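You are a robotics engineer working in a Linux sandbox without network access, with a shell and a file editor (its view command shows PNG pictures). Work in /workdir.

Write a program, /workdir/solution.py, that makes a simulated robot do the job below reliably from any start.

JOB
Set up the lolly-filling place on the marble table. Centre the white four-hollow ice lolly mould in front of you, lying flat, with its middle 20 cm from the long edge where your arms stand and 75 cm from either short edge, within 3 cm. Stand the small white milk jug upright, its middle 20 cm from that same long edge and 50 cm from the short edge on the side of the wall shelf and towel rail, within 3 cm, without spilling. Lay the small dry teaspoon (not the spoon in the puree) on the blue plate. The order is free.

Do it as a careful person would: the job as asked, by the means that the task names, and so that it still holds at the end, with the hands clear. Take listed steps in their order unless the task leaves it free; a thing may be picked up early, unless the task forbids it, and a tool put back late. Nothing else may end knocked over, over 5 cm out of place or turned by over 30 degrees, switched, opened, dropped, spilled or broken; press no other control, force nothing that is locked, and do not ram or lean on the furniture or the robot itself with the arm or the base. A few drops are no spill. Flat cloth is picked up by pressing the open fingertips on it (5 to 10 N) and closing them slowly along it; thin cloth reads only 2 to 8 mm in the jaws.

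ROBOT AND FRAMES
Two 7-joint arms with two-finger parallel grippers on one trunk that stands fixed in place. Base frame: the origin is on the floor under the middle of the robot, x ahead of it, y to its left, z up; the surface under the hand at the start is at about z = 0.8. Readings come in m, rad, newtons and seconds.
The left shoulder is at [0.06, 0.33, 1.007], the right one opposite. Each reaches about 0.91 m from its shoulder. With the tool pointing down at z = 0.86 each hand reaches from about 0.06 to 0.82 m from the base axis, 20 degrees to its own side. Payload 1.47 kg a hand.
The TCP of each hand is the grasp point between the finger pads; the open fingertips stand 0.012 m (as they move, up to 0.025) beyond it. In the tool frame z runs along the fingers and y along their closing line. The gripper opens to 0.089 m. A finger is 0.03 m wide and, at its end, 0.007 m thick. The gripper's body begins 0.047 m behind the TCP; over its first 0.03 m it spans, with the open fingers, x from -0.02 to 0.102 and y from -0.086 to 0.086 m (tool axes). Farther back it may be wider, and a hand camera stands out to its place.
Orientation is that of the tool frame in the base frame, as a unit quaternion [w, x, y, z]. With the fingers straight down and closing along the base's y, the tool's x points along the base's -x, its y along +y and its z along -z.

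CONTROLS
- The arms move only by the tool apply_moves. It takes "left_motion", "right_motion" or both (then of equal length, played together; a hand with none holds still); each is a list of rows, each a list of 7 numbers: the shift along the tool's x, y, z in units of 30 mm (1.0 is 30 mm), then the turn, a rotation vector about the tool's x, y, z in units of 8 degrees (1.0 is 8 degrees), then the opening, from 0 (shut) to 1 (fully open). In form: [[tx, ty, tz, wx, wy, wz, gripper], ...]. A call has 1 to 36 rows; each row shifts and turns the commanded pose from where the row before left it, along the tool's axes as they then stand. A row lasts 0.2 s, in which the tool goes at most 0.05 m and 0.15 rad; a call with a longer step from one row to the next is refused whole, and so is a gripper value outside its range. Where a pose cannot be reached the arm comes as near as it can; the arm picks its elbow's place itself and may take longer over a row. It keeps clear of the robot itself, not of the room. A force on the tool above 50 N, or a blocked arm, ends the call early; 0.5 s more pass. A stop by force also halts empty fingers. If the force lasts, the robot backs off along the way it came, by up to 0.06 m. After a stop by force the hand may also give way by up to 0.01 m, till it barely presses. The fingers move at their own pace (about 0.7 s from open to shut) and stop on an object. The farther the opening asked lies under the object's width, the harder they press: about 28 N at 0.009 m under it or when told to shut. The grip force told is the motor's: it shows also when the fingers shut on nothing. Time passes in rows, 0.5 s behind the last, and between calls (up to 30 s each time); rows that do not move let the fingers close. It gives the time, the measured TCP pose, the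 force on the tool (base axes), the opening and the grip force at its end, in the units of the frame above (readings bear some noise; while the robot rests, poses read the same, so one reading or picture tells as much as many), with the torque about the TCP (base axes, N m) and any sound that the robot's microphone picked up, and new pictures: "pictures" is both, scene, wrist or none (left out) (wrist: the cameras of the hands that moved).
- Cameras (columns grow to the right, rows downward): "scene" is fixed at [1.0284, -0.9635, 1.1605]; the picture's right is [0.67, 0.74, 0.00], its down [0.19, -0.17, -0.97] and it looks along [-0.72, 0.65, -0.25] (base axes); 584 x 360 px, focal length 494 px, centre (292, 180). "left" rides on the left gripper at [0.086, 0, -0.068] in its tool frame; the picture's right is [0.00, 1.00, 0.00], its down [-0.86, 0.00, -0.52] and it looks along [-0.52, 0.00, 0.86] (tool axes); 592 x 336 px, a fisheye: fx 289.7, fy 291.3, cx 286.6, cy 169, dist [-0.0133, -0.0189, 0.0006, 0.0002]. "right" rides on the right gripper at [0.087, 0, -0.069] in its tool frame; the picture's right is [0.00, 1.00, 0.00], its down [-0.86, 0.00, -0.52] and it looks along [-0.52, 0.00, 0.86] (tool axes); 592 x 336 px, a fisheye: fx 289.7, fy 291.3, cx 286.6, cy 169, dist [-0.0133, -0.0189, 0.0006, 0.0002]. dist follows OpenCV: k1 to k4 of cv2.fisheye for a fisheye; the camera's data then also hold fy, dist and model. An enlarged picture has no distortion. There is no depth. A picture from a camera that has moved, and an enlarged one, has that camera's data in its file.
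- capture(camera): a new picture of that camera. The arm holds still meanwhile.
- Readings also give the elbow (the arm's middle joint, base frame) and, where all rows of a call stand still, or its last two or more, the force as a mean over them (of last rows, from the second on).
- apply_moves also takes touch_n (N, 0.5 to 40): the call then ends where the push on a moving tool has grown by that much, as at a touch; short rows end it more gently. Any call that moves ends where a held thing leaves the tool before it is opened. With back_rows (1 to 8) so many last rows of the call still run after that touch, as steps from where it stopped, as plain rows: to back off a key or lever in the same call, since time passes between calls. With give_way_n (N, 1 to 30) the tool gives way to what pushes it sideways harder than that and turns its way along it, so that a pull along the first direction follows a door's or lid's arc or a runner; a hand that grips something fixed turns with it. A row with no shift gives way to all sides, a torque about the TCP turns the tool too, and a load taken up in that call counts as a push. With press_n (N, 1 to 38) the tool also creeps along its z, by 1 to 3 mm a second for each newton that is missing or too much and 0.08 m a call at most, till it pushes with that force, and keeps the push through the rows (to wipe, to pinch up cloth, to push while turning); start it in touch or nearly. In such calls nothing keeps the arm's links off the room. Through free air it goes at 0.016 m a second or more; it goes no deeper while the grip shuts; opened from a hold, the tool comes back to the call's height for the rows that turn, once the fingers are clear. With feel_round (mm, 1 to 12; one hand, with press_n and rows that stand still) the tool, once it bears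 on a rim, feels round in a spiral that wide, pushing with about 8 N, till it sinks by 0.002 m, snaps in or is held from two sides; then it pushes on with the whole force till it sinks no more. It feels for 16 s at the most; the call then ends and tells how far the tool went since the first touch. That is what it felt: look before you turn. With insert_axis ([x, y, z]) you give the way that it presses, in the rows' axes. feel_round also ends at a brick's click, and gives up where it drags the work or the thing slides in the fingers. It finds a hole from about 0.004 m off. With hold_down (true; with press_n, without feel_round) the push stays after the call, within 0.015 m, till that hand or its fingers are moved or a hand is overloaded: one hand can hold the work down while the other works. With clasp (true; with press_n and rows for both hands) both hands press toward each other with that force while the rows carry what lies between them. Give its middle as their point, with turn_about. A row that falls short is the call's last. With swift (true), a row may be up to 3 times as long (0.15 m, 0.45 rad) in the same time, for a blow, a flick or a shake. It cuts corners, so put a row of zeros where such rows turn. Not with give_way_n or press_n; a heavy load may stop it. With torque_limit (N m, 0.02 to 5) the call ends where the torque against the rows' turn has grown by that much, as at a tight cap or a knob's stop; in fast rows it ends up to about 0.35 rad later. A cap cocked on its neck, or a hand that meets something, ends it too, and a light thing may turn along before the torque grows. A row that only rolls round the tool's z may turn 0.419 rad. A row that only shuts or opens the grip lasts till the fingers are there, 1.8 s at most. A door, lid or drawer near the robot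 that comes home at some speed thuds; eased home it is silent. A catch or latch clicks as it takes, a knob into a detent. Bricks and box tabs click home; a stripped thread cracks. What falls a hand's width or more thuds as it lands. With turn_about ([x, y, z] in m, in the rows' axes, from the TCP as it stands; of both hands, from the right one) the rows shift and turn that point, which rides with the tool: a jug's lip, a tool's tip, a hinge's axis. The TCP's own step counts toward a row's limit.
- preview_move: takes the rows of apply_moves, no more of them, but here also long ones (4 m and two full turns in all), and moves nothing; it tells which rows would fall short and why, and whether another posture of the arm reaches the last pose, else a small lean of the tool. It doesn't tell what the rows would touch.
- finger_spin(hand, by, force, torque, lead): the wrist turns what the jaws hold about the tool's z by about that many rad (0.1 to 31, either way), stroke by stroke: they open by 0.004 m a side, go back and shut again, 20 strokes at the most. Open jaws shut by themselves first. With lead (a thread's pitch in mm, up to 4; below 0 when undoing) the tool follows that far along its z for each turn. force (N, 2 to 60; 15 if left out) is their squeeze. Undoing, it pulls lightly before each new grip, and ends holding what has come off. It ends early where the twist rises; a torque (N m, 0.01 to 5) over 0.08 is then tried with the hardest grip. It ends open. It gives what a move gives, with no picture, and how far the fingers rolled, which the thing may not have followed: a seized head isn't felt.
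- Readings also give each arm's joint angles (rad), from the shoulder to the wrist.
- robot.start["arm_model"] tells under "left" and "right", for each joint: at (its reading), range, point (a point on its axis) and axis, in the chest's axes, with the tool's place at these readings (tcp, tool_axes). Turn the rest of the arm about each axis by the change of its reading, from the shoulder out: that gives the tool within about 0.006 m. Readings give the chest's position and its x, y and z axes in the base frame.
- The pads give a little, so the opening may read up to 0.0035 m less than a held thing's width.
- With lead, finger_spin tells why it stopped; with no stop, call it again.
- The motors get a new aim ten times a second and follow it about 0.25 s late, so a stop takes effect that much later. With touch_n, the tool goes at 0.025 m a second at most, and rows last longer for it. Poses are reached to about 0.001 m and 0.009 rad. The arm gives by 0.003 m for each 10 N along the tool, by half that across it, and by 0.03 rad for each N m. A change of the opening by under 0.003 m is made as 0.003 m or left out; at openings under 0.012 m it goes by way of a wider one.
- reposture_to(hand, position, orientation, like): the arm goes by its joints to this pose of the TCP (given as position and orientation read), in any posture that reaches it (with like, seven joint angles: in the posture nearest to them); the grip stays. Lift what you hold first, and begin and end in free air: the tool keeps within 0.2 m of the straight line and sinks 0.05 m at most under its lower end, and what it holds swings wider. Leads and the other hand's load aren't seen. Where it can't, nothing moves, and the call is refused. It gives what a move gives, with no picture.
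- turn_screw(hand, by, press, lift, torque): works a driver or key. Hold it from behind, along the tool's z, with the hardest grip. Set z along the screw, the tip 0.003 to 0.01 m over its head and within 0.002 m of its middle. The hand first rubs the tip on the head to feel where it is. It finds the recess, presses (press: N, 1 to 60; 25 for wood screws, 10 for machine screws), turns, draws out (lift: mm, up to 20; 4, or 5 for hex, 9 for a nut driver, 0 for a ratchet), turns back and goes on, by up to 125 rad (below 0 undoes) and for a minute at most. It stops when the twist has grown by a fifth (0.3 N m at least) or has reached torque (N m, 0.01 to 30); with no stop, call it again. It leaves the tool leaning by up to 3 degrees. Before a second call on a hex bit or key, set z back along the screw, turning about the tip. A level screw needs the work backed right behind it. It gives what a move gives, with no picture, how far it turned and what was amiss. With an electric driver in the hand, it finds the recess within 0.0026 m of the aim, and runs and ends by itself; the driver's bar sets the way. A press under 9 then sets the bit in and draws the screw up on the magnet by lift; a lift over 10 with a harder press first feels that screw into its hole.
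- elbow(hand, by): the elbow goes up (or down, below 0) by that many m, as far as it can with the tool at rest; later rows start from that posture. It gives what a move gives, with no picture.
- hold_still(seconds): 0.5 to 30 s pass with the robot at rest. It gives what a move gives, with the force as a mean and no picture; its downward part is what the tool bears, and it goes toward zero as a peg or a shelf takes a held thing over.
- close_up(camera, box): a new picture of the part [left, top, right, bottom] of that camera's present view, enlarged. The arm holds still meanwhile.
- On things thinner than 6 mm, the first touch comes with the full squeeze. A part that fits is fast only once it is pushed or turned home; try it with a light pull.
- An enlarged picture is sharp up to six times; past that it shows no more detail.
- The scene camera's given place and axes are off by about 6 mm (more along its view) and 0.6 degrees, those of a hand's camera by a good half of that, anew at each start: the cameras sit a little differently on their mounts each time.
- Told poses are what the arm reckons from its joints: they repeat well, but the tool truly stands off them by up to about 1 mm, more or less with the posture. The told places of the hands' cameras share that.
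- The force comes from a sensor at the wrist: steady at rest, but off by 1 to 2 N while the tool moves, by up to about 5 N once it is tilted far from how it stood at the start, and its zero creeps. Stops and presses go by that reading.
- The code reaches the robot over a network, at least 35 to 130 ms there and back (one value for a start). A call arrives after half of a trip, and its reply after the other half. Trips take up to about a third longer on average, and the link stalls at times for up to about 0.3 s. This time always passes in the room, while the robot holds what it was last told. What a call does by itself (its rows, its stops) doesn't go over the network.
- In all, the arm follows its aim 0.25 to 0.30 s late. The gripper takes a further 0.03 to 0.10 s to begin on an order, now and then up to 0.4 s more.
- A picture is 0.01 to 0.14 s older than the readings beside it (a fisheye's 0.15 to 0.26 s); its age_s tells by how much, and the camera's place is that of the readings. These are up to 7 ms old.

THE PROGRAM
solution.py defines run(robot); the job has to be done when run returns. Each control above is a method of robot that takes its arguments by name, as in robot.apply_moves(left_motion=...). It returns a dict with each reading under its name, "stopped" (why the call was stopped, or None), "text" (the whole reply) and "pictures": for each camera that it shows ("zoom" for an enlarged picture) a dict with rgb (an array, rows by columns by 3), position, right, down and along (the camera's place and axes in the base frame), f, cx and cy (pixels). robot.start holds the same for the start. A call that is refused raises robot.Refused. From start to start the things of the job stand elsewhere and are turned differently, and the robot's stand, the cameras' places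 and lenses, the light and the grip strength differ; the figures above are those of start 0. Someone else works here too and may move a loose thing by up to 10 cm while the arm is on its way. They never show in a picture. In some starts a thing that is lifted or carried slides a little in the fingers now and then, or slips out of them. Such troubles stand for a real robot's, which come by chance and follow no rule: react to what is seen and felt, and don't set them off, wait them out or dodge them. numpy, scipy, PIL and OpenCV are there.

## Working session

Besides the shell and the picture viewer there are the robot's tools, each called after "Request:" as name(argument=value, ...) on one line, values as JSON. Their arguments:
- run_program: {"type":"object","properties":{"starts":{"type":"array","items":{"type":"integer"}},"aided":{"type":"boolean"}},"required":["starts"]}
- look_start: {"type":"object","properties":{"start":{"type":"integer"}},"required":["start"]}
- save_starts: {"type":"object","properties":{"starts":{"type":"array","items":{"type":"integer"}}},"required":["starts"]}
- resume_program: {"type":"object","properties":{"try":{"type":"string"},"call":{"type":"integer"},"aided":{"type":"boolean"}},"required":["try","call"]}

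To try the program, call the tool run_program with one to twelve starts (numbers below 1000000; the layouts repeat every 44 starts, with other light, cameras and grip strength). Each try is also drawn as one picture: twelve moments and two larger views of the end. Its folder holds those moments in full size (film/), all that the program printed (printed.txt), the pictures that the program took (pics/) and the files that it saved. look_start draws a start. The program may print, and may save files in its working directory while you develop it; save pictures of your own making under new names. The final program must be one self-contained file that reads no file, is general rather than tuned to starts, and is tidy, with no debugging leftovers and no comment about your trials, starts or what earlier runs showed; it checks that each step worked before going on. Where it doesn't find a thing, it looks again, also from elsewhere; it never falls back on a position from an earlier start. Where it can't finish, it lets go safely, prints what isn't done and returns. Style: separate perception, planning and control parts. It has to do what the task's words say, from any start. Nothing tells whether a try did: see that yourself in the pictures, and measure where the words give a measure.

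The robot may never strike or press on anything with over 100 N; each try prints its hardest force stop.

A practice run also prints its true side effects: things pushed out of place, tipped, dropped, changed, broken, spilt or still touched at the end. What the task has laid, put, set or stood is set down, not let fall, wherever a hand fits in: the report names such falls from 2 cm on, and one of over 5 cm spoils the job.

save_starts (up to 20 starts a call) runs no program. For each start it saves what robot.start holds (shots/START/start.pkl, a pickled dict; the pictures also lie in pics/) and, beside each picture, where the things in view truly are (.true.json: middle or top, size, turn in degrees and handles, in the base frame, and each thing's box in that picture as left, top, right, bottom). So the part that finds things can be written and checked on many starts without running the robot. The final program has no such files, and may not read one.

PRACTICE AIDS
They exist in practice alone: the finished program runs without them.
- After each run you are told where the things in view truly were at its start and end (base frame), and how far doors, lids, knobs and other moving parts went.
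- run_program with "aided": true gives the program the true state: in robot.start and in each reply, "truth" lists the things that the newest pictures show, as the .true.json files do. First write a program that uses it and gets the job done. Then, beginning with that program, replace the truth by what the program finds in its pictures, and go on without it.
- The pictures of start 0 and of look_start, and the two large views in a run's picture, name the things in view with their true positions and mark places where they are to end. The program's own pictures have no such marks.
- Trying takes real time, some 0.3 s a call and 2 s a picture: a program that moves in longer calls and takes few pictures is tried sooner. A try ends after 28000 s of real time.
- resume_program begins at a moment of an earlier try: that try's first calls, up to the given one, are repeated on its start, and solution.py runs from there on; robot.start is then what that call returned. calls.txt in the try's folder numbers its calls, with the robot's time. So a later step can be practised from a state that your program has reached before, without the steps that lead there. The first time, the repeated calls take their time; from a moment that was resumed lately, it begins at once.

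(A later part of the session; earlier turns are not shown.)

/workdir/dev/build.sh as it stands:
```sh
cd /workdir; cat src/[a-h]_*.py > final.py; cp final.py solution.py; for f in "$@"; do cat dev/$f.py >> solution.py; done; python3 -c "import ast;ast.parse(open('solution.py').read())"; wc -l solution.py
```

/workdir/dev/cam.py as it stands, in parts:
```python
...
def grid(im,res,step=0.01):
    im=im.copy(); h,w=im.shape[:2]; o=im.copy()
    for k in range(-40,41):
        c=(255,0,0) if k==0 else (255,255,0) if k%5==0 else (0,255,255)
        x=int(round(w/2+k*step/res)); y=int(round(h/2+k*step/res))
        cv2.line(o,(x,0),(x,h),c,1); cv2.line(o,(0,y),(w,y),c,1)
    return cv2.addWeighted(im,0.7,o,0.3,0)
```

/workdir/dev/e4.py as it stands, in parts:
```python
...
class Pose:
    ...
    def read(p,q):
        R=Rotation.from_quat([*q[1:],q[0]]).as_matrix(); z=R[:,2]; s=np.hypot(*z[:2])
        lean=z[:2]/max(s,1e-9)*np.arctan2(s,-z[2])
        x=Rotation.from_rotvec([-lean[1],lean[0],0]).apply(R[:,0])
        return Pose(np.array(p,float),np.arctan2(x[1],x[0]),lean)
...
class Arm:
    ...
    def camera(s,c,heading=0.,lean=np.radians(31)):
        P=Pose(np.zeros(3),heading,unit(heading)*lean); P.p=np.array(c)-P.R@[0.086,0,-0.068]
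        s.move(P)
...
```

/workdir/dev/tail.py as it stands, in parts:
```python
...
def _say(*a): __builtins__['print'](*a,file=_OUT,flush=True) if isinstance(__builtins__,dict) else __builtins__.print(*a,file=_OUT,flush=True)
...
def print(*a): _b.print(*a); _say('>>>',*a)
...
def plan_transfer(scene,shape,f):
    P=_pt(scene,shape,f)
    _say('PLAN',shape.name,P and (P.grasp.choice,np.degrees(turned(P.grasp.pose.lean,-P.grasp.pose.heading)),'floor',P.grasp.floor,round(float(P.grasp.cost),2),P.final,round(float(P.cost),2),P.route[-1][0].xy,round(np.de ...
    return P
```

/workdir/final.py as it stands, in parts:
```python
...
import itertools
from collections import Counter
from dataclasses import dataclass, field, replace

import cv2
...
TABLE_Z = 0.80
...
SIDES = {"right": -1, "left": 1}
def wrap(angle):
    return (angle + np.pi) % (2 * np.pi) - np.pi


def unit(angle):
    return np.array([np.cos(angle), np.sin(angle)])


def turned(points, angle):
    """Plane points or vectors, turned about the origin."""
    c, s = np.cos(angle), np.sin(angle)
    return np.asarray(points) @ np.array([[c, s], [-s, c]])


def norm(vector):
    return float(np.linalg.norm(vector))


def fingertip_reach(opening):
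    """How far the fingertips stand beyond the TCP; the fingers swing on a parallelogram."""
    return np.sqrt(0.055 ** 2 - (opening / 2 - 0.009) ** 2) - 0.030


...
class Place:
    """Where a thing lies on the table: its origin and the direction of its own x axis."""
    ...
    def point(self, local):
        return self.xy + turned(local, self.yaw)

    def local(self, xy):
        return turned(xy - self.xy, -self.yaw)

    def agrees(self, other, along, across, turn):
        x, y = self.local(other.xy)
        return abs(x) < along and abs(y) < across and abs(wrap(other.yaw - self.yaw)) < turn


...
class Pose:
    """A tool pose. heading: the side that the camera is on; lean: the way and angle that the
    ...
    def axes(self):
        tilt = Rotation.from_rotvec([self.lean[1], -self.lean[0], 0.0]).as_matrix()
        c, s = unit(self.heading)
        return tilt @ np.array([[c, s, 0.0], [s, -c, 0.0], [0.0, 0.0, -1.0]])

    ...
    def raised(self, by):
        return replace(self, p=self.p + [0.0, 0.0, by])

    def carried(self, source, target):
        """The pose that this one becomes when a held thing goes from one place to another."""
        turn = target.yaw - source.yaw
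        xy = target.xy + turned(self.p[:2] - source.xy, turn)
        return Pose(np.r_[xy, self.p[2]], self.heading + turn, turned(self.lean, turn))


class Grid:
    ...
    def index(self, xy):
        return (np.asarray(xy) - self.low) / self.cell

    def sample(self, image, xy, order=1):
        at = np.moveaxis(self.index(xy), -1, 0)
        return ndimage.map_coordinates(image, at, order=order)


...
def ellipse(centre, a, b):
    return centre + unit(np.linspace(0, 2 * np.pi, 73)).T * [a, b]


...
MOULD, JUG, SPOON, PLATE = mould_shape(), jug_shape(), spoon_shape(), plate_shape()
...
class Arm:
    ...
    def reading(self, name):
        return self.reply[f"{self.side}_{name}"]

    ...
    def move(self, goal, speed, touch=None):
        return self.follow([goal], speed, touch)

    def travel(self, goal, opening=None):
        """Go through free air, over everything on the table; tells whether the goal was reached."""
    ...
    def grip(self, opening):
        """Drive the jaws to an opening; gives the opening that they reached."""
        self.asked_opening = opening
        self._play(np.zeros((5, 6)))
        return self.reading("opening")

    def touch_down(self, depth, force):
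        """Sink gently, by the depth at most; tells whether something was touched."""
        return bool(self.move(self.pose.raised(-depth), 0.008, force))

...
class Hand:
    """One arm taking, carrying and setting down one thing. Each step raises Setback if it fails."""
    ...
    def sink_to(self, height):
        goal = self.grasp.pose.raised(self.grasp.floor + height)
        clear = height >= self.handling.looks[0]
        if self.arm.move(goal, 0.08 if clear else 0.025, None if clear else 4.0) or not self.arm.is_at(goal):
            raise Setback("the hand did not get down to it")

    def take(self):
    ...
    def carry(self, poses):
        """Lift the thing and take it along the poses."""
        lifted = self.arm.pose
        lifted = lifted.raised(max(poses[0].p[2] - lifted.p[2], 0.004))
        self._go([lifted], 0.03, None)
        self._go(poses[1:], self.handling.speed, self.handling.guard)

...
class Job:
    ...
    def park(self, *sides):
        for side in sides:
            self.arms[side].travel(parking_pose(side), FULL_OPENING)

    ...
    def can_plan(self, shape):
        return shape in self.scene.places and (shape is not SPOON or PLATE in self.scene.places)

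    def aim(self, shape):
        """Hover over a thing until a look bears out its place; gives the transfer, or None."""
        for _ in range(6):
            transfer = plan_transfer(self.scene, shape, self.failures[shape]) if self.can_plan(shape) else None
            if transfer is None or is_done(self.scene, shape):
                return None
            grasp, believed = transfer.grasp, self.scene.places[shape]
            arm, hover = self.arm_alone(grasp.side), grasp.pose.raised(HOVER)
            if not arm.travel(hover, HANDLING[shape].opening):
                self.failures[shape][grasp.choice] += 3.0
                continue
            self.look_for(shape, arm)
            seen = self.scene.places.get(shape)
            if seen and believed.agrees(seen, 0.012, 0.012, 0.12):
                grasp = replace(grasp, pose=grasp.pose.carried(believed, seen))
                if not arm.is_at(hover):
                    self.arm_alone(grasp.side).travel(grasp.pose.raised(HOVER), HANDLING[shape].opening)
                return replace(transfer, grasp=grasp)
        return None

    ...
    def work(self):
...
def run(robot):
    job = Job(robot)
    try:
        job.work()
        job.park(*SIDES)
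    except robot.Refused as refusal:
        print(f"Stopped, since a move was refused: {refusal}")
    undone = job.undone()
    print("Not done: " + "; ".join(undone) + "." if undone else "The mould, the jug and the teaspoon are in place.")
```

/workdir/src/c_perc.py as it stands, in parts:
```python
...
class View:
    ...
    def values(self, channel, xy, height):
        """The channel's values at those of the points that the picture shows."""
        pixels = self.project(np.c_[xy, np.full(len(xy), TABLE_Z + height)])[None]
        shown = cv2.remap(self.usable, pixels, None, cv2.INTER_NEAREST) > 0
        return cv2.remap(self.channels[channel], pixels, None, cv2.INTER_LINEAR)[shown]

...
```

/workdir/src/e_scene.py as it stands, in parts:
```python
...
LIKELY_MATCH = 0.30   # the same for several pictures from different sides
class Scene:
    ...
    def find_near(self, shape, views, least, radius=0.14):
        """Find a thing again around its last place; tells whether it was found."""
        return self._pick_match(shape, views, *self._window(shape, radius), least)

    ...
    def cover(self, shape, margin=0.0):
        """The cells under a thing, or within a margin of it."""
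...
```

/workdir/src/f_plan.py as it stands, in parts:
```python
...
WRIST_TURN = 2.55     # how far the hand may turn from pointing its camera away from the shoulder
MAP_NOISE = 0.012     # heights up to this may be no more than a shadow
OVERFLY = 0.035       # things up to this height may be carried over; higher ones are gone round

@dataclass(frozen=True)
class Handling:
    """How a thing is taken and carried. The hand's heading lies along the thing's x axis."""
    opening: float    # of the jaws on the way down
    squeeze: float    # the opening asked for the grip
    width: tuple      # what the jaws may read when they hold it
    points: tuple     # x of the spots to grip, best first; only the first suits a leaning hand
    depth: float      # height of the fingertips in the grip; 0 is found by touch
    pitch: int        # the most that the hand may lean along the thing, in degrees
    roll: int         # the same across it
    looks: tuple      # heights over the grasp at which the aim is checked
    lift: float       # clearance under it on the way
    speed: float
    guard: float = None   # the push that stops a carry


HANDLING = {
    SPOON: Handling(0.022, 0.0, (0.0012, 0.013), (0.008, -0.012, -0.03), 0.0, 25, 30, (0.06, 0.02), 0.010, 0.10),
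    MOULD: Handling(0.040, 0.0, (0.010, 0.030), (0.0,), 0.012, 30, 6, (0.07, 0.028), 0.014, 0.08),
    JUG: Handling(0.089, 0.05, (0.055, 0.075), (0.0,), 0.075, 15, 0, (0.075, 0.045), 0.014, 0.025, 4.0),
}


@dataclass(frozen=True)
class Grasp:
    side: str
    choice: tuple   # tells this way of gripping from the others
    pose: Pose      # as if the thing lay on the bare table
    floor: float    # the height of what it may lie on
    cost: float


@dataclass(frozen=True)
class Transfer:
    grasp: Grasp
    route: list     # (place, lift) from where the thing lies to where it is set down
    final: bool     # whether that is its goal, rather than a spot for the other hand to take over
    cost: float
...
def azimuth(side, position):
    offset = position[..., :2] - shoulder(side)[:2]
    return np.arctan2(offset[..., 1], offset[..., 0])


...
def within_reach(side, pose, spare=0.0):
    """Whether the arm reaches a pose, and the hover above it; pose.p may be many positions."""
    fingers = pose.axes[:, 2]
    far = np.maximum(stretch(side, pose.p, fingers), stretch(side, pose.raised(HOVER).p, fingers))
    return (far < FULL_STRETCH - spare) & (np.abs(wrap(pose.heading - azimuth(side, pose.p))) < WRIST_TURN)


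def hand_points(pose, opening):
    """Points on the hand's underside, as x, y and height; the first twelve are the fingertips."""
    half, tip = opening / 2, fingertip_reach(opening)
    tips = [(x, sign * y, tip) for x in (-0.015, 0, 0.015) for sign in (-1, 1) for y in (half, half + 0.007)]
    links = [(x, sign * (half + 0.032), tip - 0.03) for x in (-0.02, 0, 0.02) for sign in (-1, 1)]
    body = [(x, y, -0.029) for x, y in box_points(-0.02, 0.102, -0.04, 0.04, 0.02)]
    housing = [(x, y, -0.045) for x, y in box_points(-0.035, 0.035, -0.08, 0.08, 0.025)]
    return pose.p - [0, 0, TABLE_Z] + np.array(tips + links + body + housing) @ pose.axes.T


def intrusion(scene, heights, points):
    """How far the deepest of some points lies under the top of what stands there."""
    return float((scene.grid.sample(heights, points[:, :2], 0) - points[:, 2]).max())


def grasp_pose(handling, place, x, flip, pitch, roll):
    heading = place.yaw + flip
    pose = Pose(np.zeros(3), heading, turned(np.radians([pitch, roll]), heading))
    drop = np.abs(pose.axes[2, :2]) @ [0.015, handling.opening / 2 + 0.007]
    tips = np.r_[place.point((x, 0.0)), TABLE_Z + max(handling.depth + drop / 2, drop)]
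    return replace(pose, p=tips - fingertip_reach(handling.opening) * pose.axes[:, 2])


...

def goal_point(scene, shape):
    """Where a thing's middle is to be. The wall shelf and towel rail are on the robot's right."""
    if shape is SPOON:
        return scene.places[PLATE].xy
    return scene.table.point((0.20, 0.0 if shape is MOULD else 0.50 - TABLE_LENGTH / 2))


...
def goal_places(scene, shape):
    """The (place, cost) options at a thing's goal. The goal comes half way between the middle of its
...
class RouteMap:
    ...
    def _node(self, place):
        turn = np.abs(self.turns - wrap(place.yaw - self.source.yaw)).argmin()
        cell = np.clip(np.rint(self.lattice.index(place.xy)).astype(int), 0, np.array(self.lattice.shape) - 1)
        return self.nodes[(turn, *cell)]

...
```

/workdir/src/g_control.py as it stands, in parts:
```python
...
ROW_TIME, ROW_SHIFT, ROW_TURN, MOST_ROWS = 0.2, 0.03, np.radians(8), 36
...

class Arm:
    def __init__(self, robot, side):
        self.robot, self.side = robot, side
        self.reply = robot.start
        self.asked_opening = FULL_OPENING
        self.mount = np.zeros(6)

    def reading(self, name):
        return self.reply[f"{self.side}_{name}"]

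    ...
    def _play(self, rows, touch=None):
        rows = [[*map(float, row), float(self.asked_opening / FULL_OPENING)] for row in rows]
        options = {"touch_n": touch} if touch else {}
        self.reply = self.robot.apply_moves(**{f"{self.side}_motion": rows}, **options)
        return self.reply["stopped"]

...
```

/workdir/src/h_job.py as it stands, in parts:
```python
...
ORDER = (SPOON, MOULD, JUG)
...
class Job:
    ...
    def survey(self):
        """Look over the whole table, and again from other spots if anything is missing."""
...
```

```bash
cd /workdir && python3 - <<'EOF'
s=open('src/f_plan.py').read()
old=s[s.index("@dataclass(frozen=True)\nclass Handling"):s.index("@dataclass(frozen=True)\nclass Grasp")]
new='''@dataclass(frozen=True)
class Spot:
    """A point on a thing to grip it by, and the most that the hand may lean there, in degrees."""
    xy: tuple
    cost: float = 0.0
    pitch: int = 0   # along the thing
    roll: int = 0    # across it


@dataclass(frozen=True)
class Handling:
    """How a thing is taken and carried. The hand's heading lies along the thing's x axis."""
    spots: tuple
    opening: float    # of the jaws on the way down
    squeeze: float    # the opening asked for the grip
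    width: tuple      # what the jaws may read when they hold it
    depth: float      # height of the fingertips in the grip; 0 is found by touch
    looks: tuple      # heights over the grasp at which the aim is checked
    lift: float       # clearance under it on the way
    speed: float
    guard: float = None   # the push that stops a carry


HANDLING = {
    SPOON: Handling(spots=(Spot((0.008, 0), 0.0, 25, 30), Spot((-0.012, 0), 0.3), Spot((-0.03, 0), 0.6)),
                    opening=0.022, squeeze=0.0, width=(0.0012, 0.013), depth=0.0,
                    looks=(0.06, 0.02), lift=0.010, speed=0.10),
    MOULD: Handling(spots=(Spot((0, 0), 0.0, 35, 6), Spot((0, -0.06), 1.5, 35, 6), Spot((0, 0.06), 1.5, 35, 6)),
                    opening=0.040, squeeze=0.0, width=(0.010, 0.030), depth=0.012,
                    looks=(0.07, 0.028), lift=0.014, speed=0.08),
    JUG: Handling(spots=(Spot((0, 0), 0.0, 15),),
                  opening=0.089, squeeze=0.05, width=(0.055, 0.075), depth=0.075,
                  looks=(0.075, 0.045), lift=0.014, speed=0.025, guard=4.0),
}


'''
s=s.replace(old,new)
old=s[s.index("def grasp_pose"):s.index("def goal_point")]
new='''def grasp_pose(handling, xy, heading, pitch, roll):
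    pose = Pose(np.zeros(3), heading, turned(np.radians([pitch, roll]), heading))
    drop = np.abs(pose.axes[2, :2]) @ [0.015, handling.opening / 2 + 0.007]
    tips = np.r_[xy, TABLE_Z + max(handling.depth + drop / 2, drop)]
    return replace(pose, p=tips - fingertip_reach(handling.opening) * pose.axes[:, 2])


def leans(spot):
    """The (cost, pitch, roll) of the ways that the hand may lean at a spot, cheapest first."""
    return sorted((0.02 * abs(pitch) + 0.07 * abs(roll) + 0.003 * roll ** 2, pitch, roll)
                  for pitch in range(-spot.pitch, spot.pitch + 1, 5) for roll in range(-spot.roll, spot.roll + 1, 3))


def grasp_options(scene, shape, failures):
    """For each arm and each way round, the best grasp that it reaches with the hand clear."""
    handling, place = HANDLING[shape], scene.places[shape]
    heights = scene.heights(shape)
    bases = (PLATE, MOULD) if shape is SPOON else ()
    floors = sum(scene.cover(base) * base.height for base in bases) + np.zeros(scene.grid.shape)
    for side, flip in itertools.product(SIDES, (0.0, np.pi)):
        options = []
        for spot in handling.spots:
            choice, xy = (side, flip, spot), place.point(spot.xy)
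            for cost, pitch, roll in leans(spot):
                pose = grasp_pose(handling, xy, place.yaw + flip, pitch, roll)
                if not within_reach(side, pose):
                    continue
                floor = float(scene.grid.sample(floors, hand_points(pose, handling.opening)[:12, :2], 0).max())
                if intrusion(scene, heights, hand_points(pose.raised(floor), handling.opening)) < MAP_NOISE:
                    step = floor - float(scene.grid.sample(floors, xy[None], 0)[0])
                    twist = abs(wrap(pose.heading - azimuth(side, pose.p)))
                    cost += spot.cost + 0.05 * twist + 20 * floor + 60 * step + failures[choice]
                    options.append(Grasp(side, choice, pose, floor, cost))
                    break
        if options:
            yield min(options, key=lambda grasp: grasp.cost)


'''
s=s.replace(old,new)
open('src/f_plan.py','w').write(s)
EOF
cat > dev/x_mould.py <<'EOF'

def run(robot):
    job=Job(robot); job.park('left','right'); arm=job.arms['left']
    def truth():
        r=robot.capture(camera='scene')
        t=[t for t in r['truth'] if t['name']=='ice lolly mould'][0]
        y=np.radians(t['yaw'])+np.pi/2
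        return Place(np.array(t['centre'][:2])-MOULD.middle*unit(y),wrap(y)),t
    H=HANDLING[MOULD]; place,t=truth(); homes=[Place(place.xy+[-0.05,-0.02],place.yaw+0.2),Place(place.xy+[-0.12,-0.02],place.yaw-0.1)]
    for k,(y,pitch,roll) in enumerate(((0,0,0),(0,35,0),(0,40,0),(0,45,0),(0,35,6),(0,35,-9),(0,20,12),(-0.06,0,0),(-0.06,35,0),(-0.06,35,6),(-0.06,40,-6),(0.06,20,0),(-0.06,30,9),(-0.06,0,-6))):
        place,t=truth()
        pose=grasp_pose(H,place.point((0,y)),place.yaw,pitch,roll); g=Grasp('left',(),pose,0.0,0.0); hand=Hand(arm,MOULD,g)
        arm.travel(pose.raised(0.05 if arm.pose.p[2]<0.92 else 0.14),H.opening)
        try:
            hand.sink_to(0.028); p2,_=truth()
            if norm(p2.xy-place.xy)>0.003: print('moved'); arm.move(arm.pose.raised(0.04),0.1); continue
            hand.take(); w=arm.reading('opening'); _,t1=truth()
            hand.carry([pose.raised(0.014),pose.carried(place,homes[k%2]).raised(0.014)])
            _,t2=truth(); print(y,pitch,roll,'OK',w,arm.reading('opening'),'tilt gripped',t1['tilt'],'held',t2['tilt'],t2['foot_top_z'],arm.reading('ft_force'))
        except Setback as e: print(y,pitch,roll,'FAIL',e,arm.pose.p-pose.p)
        if hand.holds: arm.touch_down(0.022,3.5)
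        arm.grip(H.opening); arm.move(arm.pose.raised(0.05),0.08)
        p3,_=truth(); print('   end',np.round(p3.xy-homes[k%2].xy,3),round(np.degrees(p3.yaw-homes[k%2].yaw)))
EOF
bash dev/build.sh x_mould
```

```text
1256 solution.py
```

Request:
run_program(starts=[4,8], aided=true)

```text
start 4: the program ran to its end; ended at 274 s after 189 calls; force stops 0; side effects: none; picture: runs/011_start4/film.png
truly, at the start (base frame, m): milk jug middle [0.3, -0.418, 0.85], turned -90.0 degrees; marble table top [0.6, 0.0, 0.8], turned -90.0 degrees; teaspoon middle [0.65, -0.25, 0.807], turned -90.0 degrees; dessert plate top [0.38, 0.28, 0.806], turned -90.0 degrees; ice lolly mould middle [0.604, -0.072, 0.813], turned -137.0 degrees; spoon middle [0.619, 0.196, 0.857], turned -50.0 degrees; bowl middle [0.652, 0.157, 0.837], turned -90.0 degrees; side plate middle [0.38, 0.28, 0.81], turned -90.0 degrees; lolly stick middle [0.514, -0.385, 0.821], turned -87.0 degrees; lolly stick middle [0.534, -0.385, 0.821], turned -92.0 degrees; lolly stick middle [0.555, -0.385, 0.821], turned -88.0 degrees; saucer middle [0.545, -0.385, 0.81], turned -90.0 degrees; lolly stick middle [0.576, -0.385, 0.821], turned -94.0 degrees; lettuce middle [0.808, 0.119, 0.844], turned -90.0 degrees; dial middle [0.52, 0.47, 0.848], turned to 0.0 degrees (shut 0.0, open 355.0)
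truly, at the end (base frame, m): milk jug middle [0.3, -0.418, 0.85], turned -90.0 degrees; marble table top [0.6, 0.0, 0.8], turned -90.0 degrees; teaspoon middle [0.65, -0.25, 0.807], turned -90.0 degrees; dessert plate top [0.38, 0.28, 0.806], turned -90.0 degrees; ice lolly mould middle [0.487, -0.089, 0.813], turned -143.0 degrees; lolly stick middle [0.514, -0.385, 0.821], turned -87.0 degrees; lolly stick middle [0.534, -0.385, 0.821], turned -92.0 degrees; saucer middle [0.545, -0.385, 0.81], turned -90.0 degrees; lolly stick middle [0.555, -0.385, 0.821], turned -88.0 degrees; lolly stick middle [0.576, -0.385, 0.821], turned -94.0 degrees; bowl middle [0.652, 0.157, 0.837], turned -90.0 degrees; spoon middle [0.619, 0.196, 0.857], turned -50.0 degrees; silicone spatula middle [0.57, -0.62, 0.806], turned -8.0 degrees; side plate middle [0.38, 0.28, 0.81], turned -90.0 degrees; lettuce middle [0.808, 0.119, 0.844], turned -90.0 degrees
truly, parts that move: dial turns from 0 (shut) to 355 (open) degrees: 0 at the start, 0 to 0 on the way, 0 at the end
moved
0 35 0 OK 0.0189 0.0189 tilt gripped 0 held 0 [0.812, 0.839] [0.5, 0.4, -3.0]
   end [-0.001 -0.   ] 0
0 40 0 OK 0.0189 0.0189 tilt gripped 0 held 0 [0.8, 0.826] [1.2, 0.2, -1.8]
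   end [-0.  0.] 1
0 45 0 OK 0.0189 0.0189 tilt gripped 0 held 0 [0.811, 0.839] [1.0, 0.4, -2.8]
   end [ 0. -0.] 0
0 35 6 OK 0.0196 0.0163 tilt gripped 0 held 0 [0.8, 0.826] [0.1, -0.3, 0.2]
   end [-0.005  0.004] -4
0 35 -9 OK 0.02 0.0185 tilt gripped 1 held 6 [0.8, 0.85] [0.4, 0.4, -2.2]
   end [-0.002 -0.001] -1
0 20 12 OK 0.02 0.0196 tilt gripped 0 held 3 [0.806, 0.846] [1.3, 0.0, -2.2]
   end [ 0.001 -0.   ] 0
-0.06 0 0 FAIL it slipped out of the fingers [-0.08241322  0.01279672  0.01481123]
   end [0.013 0.   ] 2
-0.06 35 0 OK 0.0189 0.0189 tilt gripped 0 held 0 [0.812, 0.838] [0.9, 0.2, -2.6]
   end [0.001 0.001] 1
-0.06 35 6 OK 0.0192 0.0189 tilt gripped 0 held 2 [0.81, 0.844] [0.7, 0.5, -2.8]
   end [0.    0.002] 0
-0.06 40 -6 OK 0.0196 0.0189 tilt gripped 0 held 3 [0.803, 0.843] [0.8, 0.2, -2.9]
   end [0.002 0.001] 0
0.06 20 0 OK 0.0192 0.0192 tilt gripped 0 held 1 [0.813, 0.843] [0.4, -0.1, -2.2]
   end [-0.001 -0.002] 0
-0.06 30 9 OK 0.0196 0.0189 tilt gripped 1 held 4 [0.808, 0.852] [1.1, -0.2, -2.5]
   end [0.001 0.001] 1
-0.06 0 -6 OK 0.0207 0.0207 tilt gripped 0 held 1 [0.809, 0.84] [0.3, 0.1, -1.5]
   end [0.001 0.002] 0

start 8: the program ran to its end; ended at 268 s after 183 calls; force stops 0; side effects: none; picture: runs/011_start8/film.png
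truly, at the start (base frame, m): milk jug middle [0.35, -0.418, 0.85], turned -90.0 degrees; marble table top [0.65, 0.0, 0.8], turned -90.0 degrees; teaspoon middle [0.7, -0.25, 0.807], turned -90.0 degrees; dessert plate top [0.43, 0.28, 0.806], turned -90.0 degrees; ice lolly mould middle [0.654, -0.072, 0.813], turned -137.0 degrees; lolly stick middle [0.564, -0.385, 0.821], turned -87.0 degrees; lolly stick middle [0.584, -0.385, 0.821], turned -92.0 degrees; lolly stick middle [0.605, -0.385, 0.821], turned -88.0 degrees; saucer middle [0.595, -0.385, 0.81], turned -90.0 degrees; lolly stick middle [0.626, -0.385, 0.821], turned -94.0 degrees; side plate middle [0.43, 0.28, 0.81], turned -90.0 degrees; spoon middle [0.669, 0.196, 0.857], turned -50.0 degrees; bowl middle [0.702, 0.157, 0.837], turned -90.0 degrees; silicone spatula middle [0.62, -0.62, 0.806], turned -8.0 degrees; dial middle [0.57, 0.47, 0.848], turned to 0.0 degrees (shut 0.0, open 355.0); lettuce middle [0.858, 0.119, 0.844], turned -90.0 degrees
truly, at the end (base frame, m): milk jug middle [0.35, -0.418, 0.85], turned -90.0 degrees; marble table top [0.65, 0.0, 0.8], turned -90.0 degrees; teaspoon middle [0.7, -0.25, 0.807], turned -90.0 degrees; dessert plate top [0.43, 0.28, 0.806], turned -90.0 degrees; ice lolly mould middle [0.535, -0.09, 0.813], turned -142.0 degrees; lolly stick middle [0.564, -0.385, 0.821], turned -87.0 degrees; lolly stick middle [0.584, -0.385, 0.821], turned -92.0 degrees; saucer middle [0.595, -0.385, 0.81], turned -90.0 degrees; lolly stick middle [0.605, -0.385, 0.821], turned -88.0 degrees; lolly stick middle [0.626, -0.385, 0.821], turned -94.0 degrees; bowl middle [0.702, 0.157, 0.837], turned -90.0 degrees; spoon middle [0.669, 0.196, 0.857], turned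 -50.0 degrees; side plate middle [0.43, 0.28, 0.81], turned -90.0 degrees; silicone spatula middle [0.62, -0.62, 0.806], turned -8.0 degrees; lettuce middle [0.858, 0.119, 0.844], turned -90.0 degrees
truly, parts that move: dial turns from 0 (shut) to 355 (open) degrees: 0 at the start, 0 to 0 on the way, 0 at the end
0 0 0 FAIL the hand did not get down to it [-0.02373997  0.03882707  0.11691123]
   end [0.05 0.02] -11
moved
0 40 0 OK 0.0189 0.0189 tilt gripped 0 held 0 [0.811, 0.839] [-0.3, 0.4, -1.1]
   end [-0.    -0.001] 0
0 45 0 OK 0.0189 0.0189 tilt gripped 0 held 1 [0.811, 0.839] [-0.2, 0.0, -1.2]
   end [ 0.    -0.001] -1
0 35 6 OK 0.0192 0.0189 tilt gripped 0 held 2 [0.809, 0.844] [-0.2, 0.3, -1.2]
   end [ 0.001 -0.   ] 0
0 35 -9 OK 0.0196 0.0189 tilt gripped 0 held 5 [0.804, 0.849] [-0.5, -0.1, -1.4]
   end [-0.003 -0.001] 0
0 20 12 OK 0.0199 0.0196 tilt gripped 0 held 1 [0.809, 0.841] [-0.1, 0.0, -1.0]
   end [-0. -0.] 0
-0.06 0 0 OK 0.0203 0.0203 tilt gripped 0 held 0 [0.813, 0.84] [-0.2, -0.2, -0.9]
   end [ 0.001 -0.   ] 0
-0.06 35 0 OK 0.0189 0.0189 tilt gripped 0 held 0 [0.811, 0.839] [-0.4, -0.2, -1.0]
   end [-0. -0.] 0
-0.06 35 6 OK 0.0192 0.0189 tilt gripped 0 held 1 [0.811, 0.843] [-0.1, 0.1, -1.0]
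   end [ 0.    -0.001] 0
-0.06 40 -6 OK 0.0196 0.0189 tilt gripped 0 held 3 [0.805, 0.844] [-0.6, 0.0, -1.0]
   end [ 0.001 -0.   ] 0
0.06 20 0 OK 0.0196 0.0196 tilt gripped 0 held 0 [0.813, 0.84] [0.3, -0.5, -0.6]
   end [-0.001 -0.   ] 0
-0.06 30 9 OK 0.0196 0.0189 tilt gripped 0 held 4 [0.809, 0.85] [-0.5, -0.1, -0.9]
   end [0.001 0.001] 1
-0.06 0 -6 OK 0.0203 0.0203 tilt gripped 0 held 1 [0.812, 0.84] [-0.1, 0.1, -0.8]
   end [-0.     0.001] 1
```

```bash
cd /workdir && python3 - <<'EOF'
s=open('src/f_plan.py').read()
s=s.replace("spots=(Spot((0, 0), 0.0, 35, 6), Spot((0, -0.06), 1.5, 35, 6), Spot((0, 0.06), 1.5, 35, 6)),","spots=(Spot((0, 0), 0.0, 45, 12), Spot((0, -0.06), 1.0, 45, 9), Spot((0, 0.06), 1.0, 45, 9)),")
s=s.replace('''                  for pitch in range(-spot.pitch, spot.pitch + 1, 5) for roll in range(-spot.roll, spot.roll + 1, 3))''','''                  for pitch in range(-min(spot.pitch, CAMERA_DIP), spot.pitch + 1, 5)
                  for roll in range(-spot.roll, spot.roll + 1, 3))''')
s=s.replace('''MAP_NOISE = 0.012 ''','''CAMERA_DIP = 25       # the most that the hand may lean its camera toward the table, in degrees
MAP_NOISE = 0.012 ''')
s=s.replace('''    return pose.p - [0, 0, TABLE_Z] + np.array(tips + links + body + housing) @ pose.axes.T''','''    wrist = [(x, y, z) for x, y in ellipse((0, 0), 0.05, 0.055)[:-1:12] for z in (-0.10, -0.15)]
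    return pose.p - [0, 0, TABLE_Z] + np.array(tips + links + body + housing + wrist) @ pose.axes.T''')
open('src/f_plan.py','w').write(s)
EOF
cat > dev/x_lean.py <<'EOF'

def run(robot):
    job=Job(robot); job.park('left','right'); arm=job.arms['right']
    def truth():
        r=robot.capture(camera='scene')
        t=[t for t in r['truth'] if t['name']=='teaspoon'][0]
        return Place(np.array(t['centre'][:2]),np.radians(t['yaw'])),t
    H=HANDLING[SPOON]; place,t=truth(); home=Place(place.xy+[0.03,0.0],place.yaw)
    for flip,pitch,roll in ((0,0,0),(0,0,0),(0,25,21),(0,25,15),(0,25,27),(0,25,30),(0,0,30),(0,-25,21),(0,-15,24),(0,15,27),(1,25,-21),(1,25,-15),(1,25,-27),(1,0,-30),(1,20,-24),(1,-25,-21),(1,25,-9),(1,25,9)):
        place,t=truth()
        pose=grasp_pose(H,place.point((0.008,0)),place.yaw+flip*np.pi,pitch,roll); g=Grasp('right',(),pose,0.0,0.0); hand=Hand(arm,SPOON,g)
        arm.travel(pose.raised(0.08),H.opening)
        try:
            hand.sink_to(0.015); p2,_=truth()
            if norm(p2.xy-place.xy)>0.003: print('moved'); arm.move(arm.pose.raised(0.08),0.1); continue
            hand.take(); w=arm.reading('opening')
            hand.carry([pose.raised(0.015),pose.carried(place,home).raised(0.015)])
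            _,t2=truth(); print(flip,pitch,roll,'OK',w,arm.reading('opening'),'tilt before',t['tilt'],'held',t2['tilt'],t2['foot_top_z'])
        except Setback as e: print(flip,pitch,roll,'FAIL',e,'tilt before',t['tilt'])
        if hand.holds: arm.touch_down(0.022,3.5)
        arm.grip(H.opening); arm.move(arm.pose.raised(0.08),0.08)
EOF
bash dev/build.sh x_lean
```

```text
1257 solution.py
```

Request:
run_program(starts=[8,6], aided=true)

```text
start 8: the program ran to its end; ended at 473 s after 277 calls; force stops 0; side effects: none; picture: runs/012_start8/film.png
truly, at the start (base frame, m): milk jug middle [0.35, -0.418, 0.85], turned -90.0 degrees; marble table top [0.65, 0.0, 0.8], turned -90.0 degrees; teaspoon middle [0.7, -0.25, 0.807], turned -90.0 degrees; dessert plate top [0.43, 0.28, 0.806], turned -90.0 degrees; ice lolly mould middle [0.654, -0.072, 0.813], turned -137.0 degrees; lolly stick middle [0.564, -0.385, 0.821], turned -87.0 degrees; lolly stick middle [0.584, -0.385, 0.821], turned -92.0 degrees; lolly stick middle [0.605, -0.385, 0.821], turned -88.0 degrees; saucer middle [0.595, -0.385, 0.81], turned -90.0 degrees; lolly stick middle [0.626, -0.385, 0.821], turned -94.0 degrees; side plate middle [0.43, 0.28, 0.81], turned -90.0 degrees; spoon middle [0.669, 0.196, 0.857], turned -50.0 degrees; bowl middle [0.702, 0.157, 0.837], turned -90.0 degrees; silicone spatula middle [0.62, -0.62, 0.806], turned -8.0 degrees; dial middle [0.57, 0.47, 0.848], turned to 0.0 degrees (shut 0.0, open 355.0); lettuce middle [0.858, 0.119, 0.844], turned -90.0 degrees
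truly, at the end (base frame, m): milk jug middle [0.35, -0.418, 0.85], turned -90.0 degrees; marble table top [0.65, 0.0, 0.8], turned -90.0 degrees; teaspoon middle [0.73, -0.251, 0.807], turned -87.0 degrees; dessert plate top [0.43, 0.28, 0.806], turned -90.0 degrees; ice lolly mould middle [0.654, -0.072, 0.813], turned -137.0 degrees; lolly stick middle [0.626, -0.385, 0.821], turned -94.0 degrees; lolly stick middle [0.605, -0.385, 0.821], turned -88.0 degrees; saucer middle [0.595, -0.385, 0.81], turned -90.0 degrees; lolly stick middle [0.584, -0.385, 0.821], turned -92.0 degrees; lolly stick middle [0.564, -0.385, 0.821], turned -87.0 degrees; baking tray middle [0.895, -0.53, 0.809], turned -88.0 degrees; banana middle [0.55, 0.63, 0.819], turned -78.0 degrees; dial middle [0.57, 0.47, 0.848], turned to 0.0 degrees (shut 0.0, open 355.0); silicone spatula middle [0.62, -0.62, 0.806], turned -8.0 degrees; kitchen timer middle [0.57, 0.47, 0.817], turned -102.0 degrees; lettuce middle [0.858, 0.119, 0.844], turned -90.0 degrees
truly, parts that move: dial turns from 0 (shut) to 355 (open) degrees: 0 at the start, 0 to 0 on the way, 0 at the end
moved
0 0 0 OK 0.0063 0.0063 tilt before 13 held 8 [0.812, 0.831]
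0 25 21 OK 0.0032 0.0032 tilt before 13 held 67 [0.805, 0.847]
0 25 15 OK 0.0032 0.0032 tilt before 13 held 73 [0.806, 0.846]
0 25 27 OK 0.0032 0.0032 tilt before 13 held 60 [0.806, 0.844]
0 25 30 OK 0.0028 0.0028 tilt before 0 held 53 [0.806, 0.842]
0 0 30 OK 0.0059 0.0059 tilt before 5 held 15 [0.812, 0.835]
0 -25 21 OK 0.0063 0.0063 tilt before 18 held 21 [0.811, 0.835]
0 -15 24 OK 0.0063 0.0063 tilt before 18 held 22 [0.811, 0.835]
0 15 27 OK 0.0032 0.0032 tilt before 18 held 60 [0.807, 0.846]
1 25 -21 OK 0.0063 0.0063 tilt before 13 held 21 [0.81, 0.837]
1 25 -15 OK 0.0066 0.0066 tilt before 13 held 0 [0.815, 0.829]
1 25 -27 OK 0.0059 0.0059 tilt before 0 held 1 [0.814, 0.831]
1 0 -30 OK 0.0059 0.0059 tilt before 0 held 18 [0.812, 0.837]
1 20 -24 OK 0.0063 0.0063 tilt before 18 held 25 [0.811, 0.836]
1 -25 -21 OK 0.0063 0.0063 tilt before 18 held 14 [0.813, 0.834]
1 25 -9 OK 0.0063 0.0063 tilt before 18 held 15 [0.81, 0.833]
1 25 9 OK 0.0066 0.0066 tilt before 18 held 13 [0.811, 0.833]

start 6: the program ran to its end; ended at 524 s after 285 calls; force stops 0; side effects: none; picture: runs/012_start6/film.png
truly, at the start (base frame, m): milk jug middle [0.35, -0.368, 0.85], turned -90.0 degrees; marble table top [0.65, 0.05, 0.8], turned -90.0 degrees; teaspoon middle [0.7, -0.2, 0.807], turned -90.0 degrees; dessert plate top [0.43, 0.33, 0.806], turned -90.0 degrees; ice lolly mould middle [0.654, -0.022, 0.813], turned -137.0 degrees; lolly stick middle [0.564, -0.335, 0.821], turned -87.0 degrees; side plate middle [0.43, 0.33, 0.81], turned -90.0 degrees; lolly stick middle [0.584, -0.335, 0.821], turned -92.0 degrees; lolly stick middle [0.605, -0.335, 0.821], turned -88.0 degrees; saucer middle [0.595, -0.335, 0.81], turned -90.0 degrees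; lolly stick middle [0.626, -0.335, 0.821], turned -94.0 degrees; spoon middle [0.669, 0.246, 0.857], turned -50.0 degrees; bowl middle [0.702, 0.207, 0.837], turned -90.0 degrees
truly, at the end (base frame, m): milk jug middle [0.35, -0.368, 0.85], turned -90.0 degrees; marble table top [0.65, 0.05, 0.8], turned -90.0 degrees; teaspoon middle [0.73, -0.202, 0.807], turned -88.0 degrees; dessert plate top [0.43, 0.33, 0.806], turned -90.0 degrees; ice lolly mould middle [0.654, -0.022, 0.813], turned -137.0 degrees; lolly stick middle [0.626, -0.335, 0.821], turned -94.0 degrees; lolly stick middle [0.605, -0.335, 0.821], turned -88.0 degrees; saucer middle [0.595, -0.335, 0.81], turned -90.0 degrees; lolly stick middle [0.584, -0.335, 0.821], turned -92.0 degrees; lolly stick middle [0.564, -0.335, 0.821], turned -87.0 degrees; baking tray middle [0.895, -0.48, 0.809], turned -88.0 degrees; dial middle [0.57, 0.52, 0.848], turned to 0.0 degrees (shut 0.0, open 355.0); banana middle [0.55, 0.68, 0.819], turned -78.0 degrees; kitchen timer middle [0.57, 0.52, 0.817], turned -102.0 degrees; silicone spatula middle [0.62, -0.57, 0.806], turned -8.0 degrees; side plate middle [0.43, 0.33, 0.81], turned -90.0 degrees
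truly, parts that move: dial turns from 0 (shut) to 355 (open) degrees: 0 at the start, 0 to 0 on the way, 0 at the end
0 0 0 OK 0.0063 0.0063 tilt before 0 held 2 [0.812, 0.828]
0 0 0 OK 0.0063 0.0063 tilt before 0 held 4 [0.812, 0.829]
0 25 21 OK 0.0032 0.0032 tilt before 0 held 66 [0.807, 0.846]
0 25 15 OK 0.0032 0.0032 tilt before 13 held 72 [0.805, 0.846]
0 25 27 OK 0.0032 0.0032 tilt before 13 held 61 [0.807, 0.845]
0 25 30 OK 0.0032 0.0032 tilt before 13 held 57 [0.807, 0.845]
0 0 30 OK 0.0063 0.0063 tilt before 0 held 18 [0.813, 0.837]
0 -25 21 OK 0.0063 0.0063 tilt before 18 held 22 [0.811, 0.834]
0 -15 24 OK 0.0063 0.0063 tilt before 18 held 23 [0.811, 0.836]
0 15 27 OK 0.0032 0.0032 tilt before 18 held 56 [0.807, 0.843]
1 25 -21 OK 0.0061 0.0036 tilt before 13 held 74 [0.803, 0.844]
1 25 -15 OK 0.0067 0.0067 tilt before 13 held 6 [0.812, 0.832]
1 25 -27 OK 0.004 0.004 tilt before 13 held 68 [0.802, 0.843]
1 0 -30 OK 0.0063 0.0063 tilt before 13 held 8 [0.815, 0.835]
1 20 -24 OK 0.0067 0.0067 tilt before 0 held 3 [0.815, 0.832]
1 -25 -21 OK 0.0032 0.0032 tilt before 0 held 67 [0.806, 0.846]
1 25 -9 OK 0.0067 0.0067 tilt before 13 held 12 [0.811, 0.832]
1 25 9 OK 0.0063 0.0063 tilt before 13 held 7 [0.812, 0.832]
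```

```bash
cd /workdir && python3 - <<'EOF'
import re
def sub(f,a,b):
    s=open(f).read(); assert s.count(a)==1,(f,a); open(f,'w').write(s.replace(a,b))
sub('src/h_job.py','''    try:
        job.work()
        job.park(*SIDES)
    except robot.Refused as refusal:
        print(f"Stopped, since a move was refused: {refusal}")
    undone = job.undone()
''','''    try:
        job.work()
    except robot.Refused as refusal:
        print(f"Stopped, since a move was refused: {refusal}")
    with suppress(robot.Refused):
        job.park(*SIDES)
    undone = job.undone()
''')
sub('src/a_head.py','from collections import Counter\n','from collections import Counter\nfrom contextlib import suppress\n')
sub('src/h_job.py','''            seen = self.scene.places.get(shape)
            if seen and believed.agrees(seen, 0.012, 0.012, 0.12):
                grasp = replace(grasp, pose=grasp.pose.carried(believed, seen))
''','''            if self.can_plan(shape) and believed.agrees(self.scene.places[shape], 0.012, 0.012, 0.12):
                grasp = replace(grasp, pose=grasp.pose.carried(believed, self.scene.places[shape]))
''')
EOF
cat > dev/build.sh <<'EOF'
cd /workdir
python3 - <<'PY'
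import glob
parts=[open(f).read().strip('\n') for f in sorted(glob.glob('src/[a-h]_*.py'))]
open('final.py','w').write('\n\n\n'.join(parts)+'\n')
PY
cp final.py solution.py; for f in "$@"; do cat dev/$f.py >> solution.py; done; python3 -c "import ast;ast.parse(open('solution.py').read())"; wc -l solution.py
EOF
bash dev/build.sh; awk 'length>120{print FILENAME": "FNR": "length": "$0}' src/*.py
python3 - <<'EOF'
import re,ast
s=open('/workdir/final.py').read()
from collections import Counter
c=Counter(re.findall(r'[A-Za-z_]\w*',s))
t=ast.parse(s)
names={n.name for n in ast.walk(t) if isinstance(n,(ast.FunctionDef,ast.ClassDef))}|{n.id for n in ast.walk(t) if isinstance(n,ast.Name)}|{n.attr for n in ast.walk(t) if isinstance(n,ast.Attribute) and isinstance(n.ctx,ast.Store)}|{n.arg for n in ast.walk(t) if isinstance(n,ast.arg)}
print([n for n in names if c[n]==1])
EOF
```

```text
1241 solution.py
src/c_perc.py: 106: 121:             points, normals, weights = (np.concatenate([e[k] for e in shape.edges if e[0] == height]) for k in (1, 2, 3))
src/e_scene.py: 54: 121:         return self.places[shape].agrees(place, 0.02, 0.006, 0.15) and score > max(rival - 0.1, 0.4 * self.scores[shape])
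src/e_scene.py: 81: 127:             marble, own = view.values("blue", bare, 0.0), view.values("blue", place.point(shape.footprint), 0.7 * shape.height)
src/f_plan.py: 179: 122:         self.load = np.vstack([np.c_[outline, np.zeros(len(outline))], np.c_[self.source.local(hand[:, :2]), hand[:, 2]]])
src/f_plan.py: 222: 124:         graph = sparse.csr_matrix((np.concatenate(costs), (np.concatenate(starts), np.concatenate(ends))), (toll.size,) * 2)
src/f_plan.py: 237: 121:         options = [(self.costs[self._node(place)] + extra, place) for place, extra in goal_places(self.scene, self.shape)
src/g_control.py: 58: 122:             rows = [[*a.axes.T @ (b.p - a.p) / ROW_SHIFT, *Rotation.from_matrix(a.axes.T @ b.axes).as_rotvec() / ROW_TURN]
src/h_job.py: 73: 129:         if not all(shape in self.scene.places and self.scene.find_near(shape, views, LIKELY_MATCH) for shape in (PLATE, *ORDER)):
src/h_job.py: 121: 126:         self.scene.places[shape] = Place(arm.pose.p[:2] + turned(source.xy - grasp.pose.p[:2], turn), wrap(source.yaw + turn))
['staticmethod', 'slice', 'Exception', 'dict']
```

```bash
cd /workdir && python3 - <<'EOF'
def sub(f,a,b):
    s=open(f).read(); assert s.count(a)==1,(f,a); open(f,'w').write(s.replace(a,b))
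sub('src/c_perc.py','''            points, normals, weights = (np.concatenate([e[k] for e in shape.edges if e[0] == height]) for k in (1, 2, 3))
''','''            level = [edge[1:] for edge in shape.edges if edge[0] == height]
            points, normals, weights = map(np.concatenate, zip(*level))
''')
sub('src/e_scene.py','''        return self.places[shape].agrees(place, 0.02, 0.006, 0.15) and score > max(rival - 0.1, 0.4 * self.scores[shape])
''','''        convincing = score > max(rival - 0.1, 0.4 * self.scores[shape])
        return convincing and self.places[shape].agrees(place, 0.02, 0.006, 0.15)
''')
sub('src/e_scene.py','''            marble, own = view.values("blue", bare, 0.0), view.values("blue", place.point(shape.footprint), 0.7 * shape.height)
''','''            marble = view.values("blue", bare, 0.0)
            own = view.values("blue", place.point(shape.footprint), 0.7 * shape.height)
''')
sub('src/f_plan.py','''        self.load = np.vstack([np.c_[outline, np.zeros(len(outline))], np.c_[self.source.local(hand[:, :2]), hand[:, 2]]])
''','''        self.load = np.vstack([np.c_[outline, np.zeros(len(outline))],
                               np.c_[self.source.local(hand[:, :2]), hand[:, 2]]])
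''')
sub('src/f_plan.py','''        graph = sparse.csr_matrix((np.concatenate(costs), (np.concatenate(starts), np.concatenate(ends))), (toll.size,) * 2)
''','''        starts, ends, costs = map(np.concatenate, (starts, ends, costs))
        graph = sparse.csr_matrix((costs, (starts, ends)), (toll.size, toll.size))
''')
sub('src/f_plan.py','''        options = [(self.costs[self._node(place)] + extra, place) for place, extra in goal_places(self.scene, self.shape)
''','''        options = [(self.costs[self._node(place)] + extra, place)
                   for place, extra in goal_places(self.scene, self.shape)
''')
sub('src/g_control.py','''            rows = [[*a.axes.T @ (b.p - a.p) / ROW_SHIFT, *Rotation.from_matrix(a.axes.T @ b.axes).as_rotvec() / ROW_TURN]
                    for a, b in zip(way, way[1:])]
            if self._play(rows, touch):
''','''            if self._play(map(row_between, way, way[1:]), touch):
''')
sub('src/g_control.py','''class Arm:
''','''def row_between(a, b):
    """The shift and turn from one pose to the next, in the axes and units of apply_moves."""
    turn = Rotation.from_matrix(a.axes.T @ b.axes).as_rotvec()
    return np.r_[a.axes.T @ (b.p - a.p) / ROW_SHIFT, turn / ROW_TURN]


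class Arm:
    """One arm's moves, grip and camera. It keeps the newest readings."""

''')
sub('src/h_job.py','''        if not all(shape in self.scene.places and self.scene.find_near(shape, views, LIKELY_MATCH) for shape in (PLATE, *ORDER)):
''','''        if not all(shape in self.scene.places and self.scene.find_near(shape, views, LIKELY_MATCH)
                   for shape in (PLATE, *ORDER)):
''')
sub('src/h_job.py','''        self.scene.places[shape] = Place(arm.pose.p[:2] + turned(source.xy - grasp.pose.p[:2], turn), wrap(source.yaw + turn))
''','''        under_hand = arm.pose.p[:2] + turned(source.xy - grasp.pose.p[:2], turn)
        self.scene.places[shape] = Place(under_hand, wrap(source.yaw + turn))
''')
sub('dev/tail.py',"P and (P.grasp.choice,","P and (P.grasp.choice[:2],P.grasp.choice[2].xy,")
EOF
cat > dev/x_resurvey.py <<'EOF'

_w=Job.work
def _work(s):
    _w(s); _say('RESURVEY'); s.survey()
Job.work=_work
EOF
bash dev/build.sh tail x_resurvey
```

```text
1288 solution.py
```

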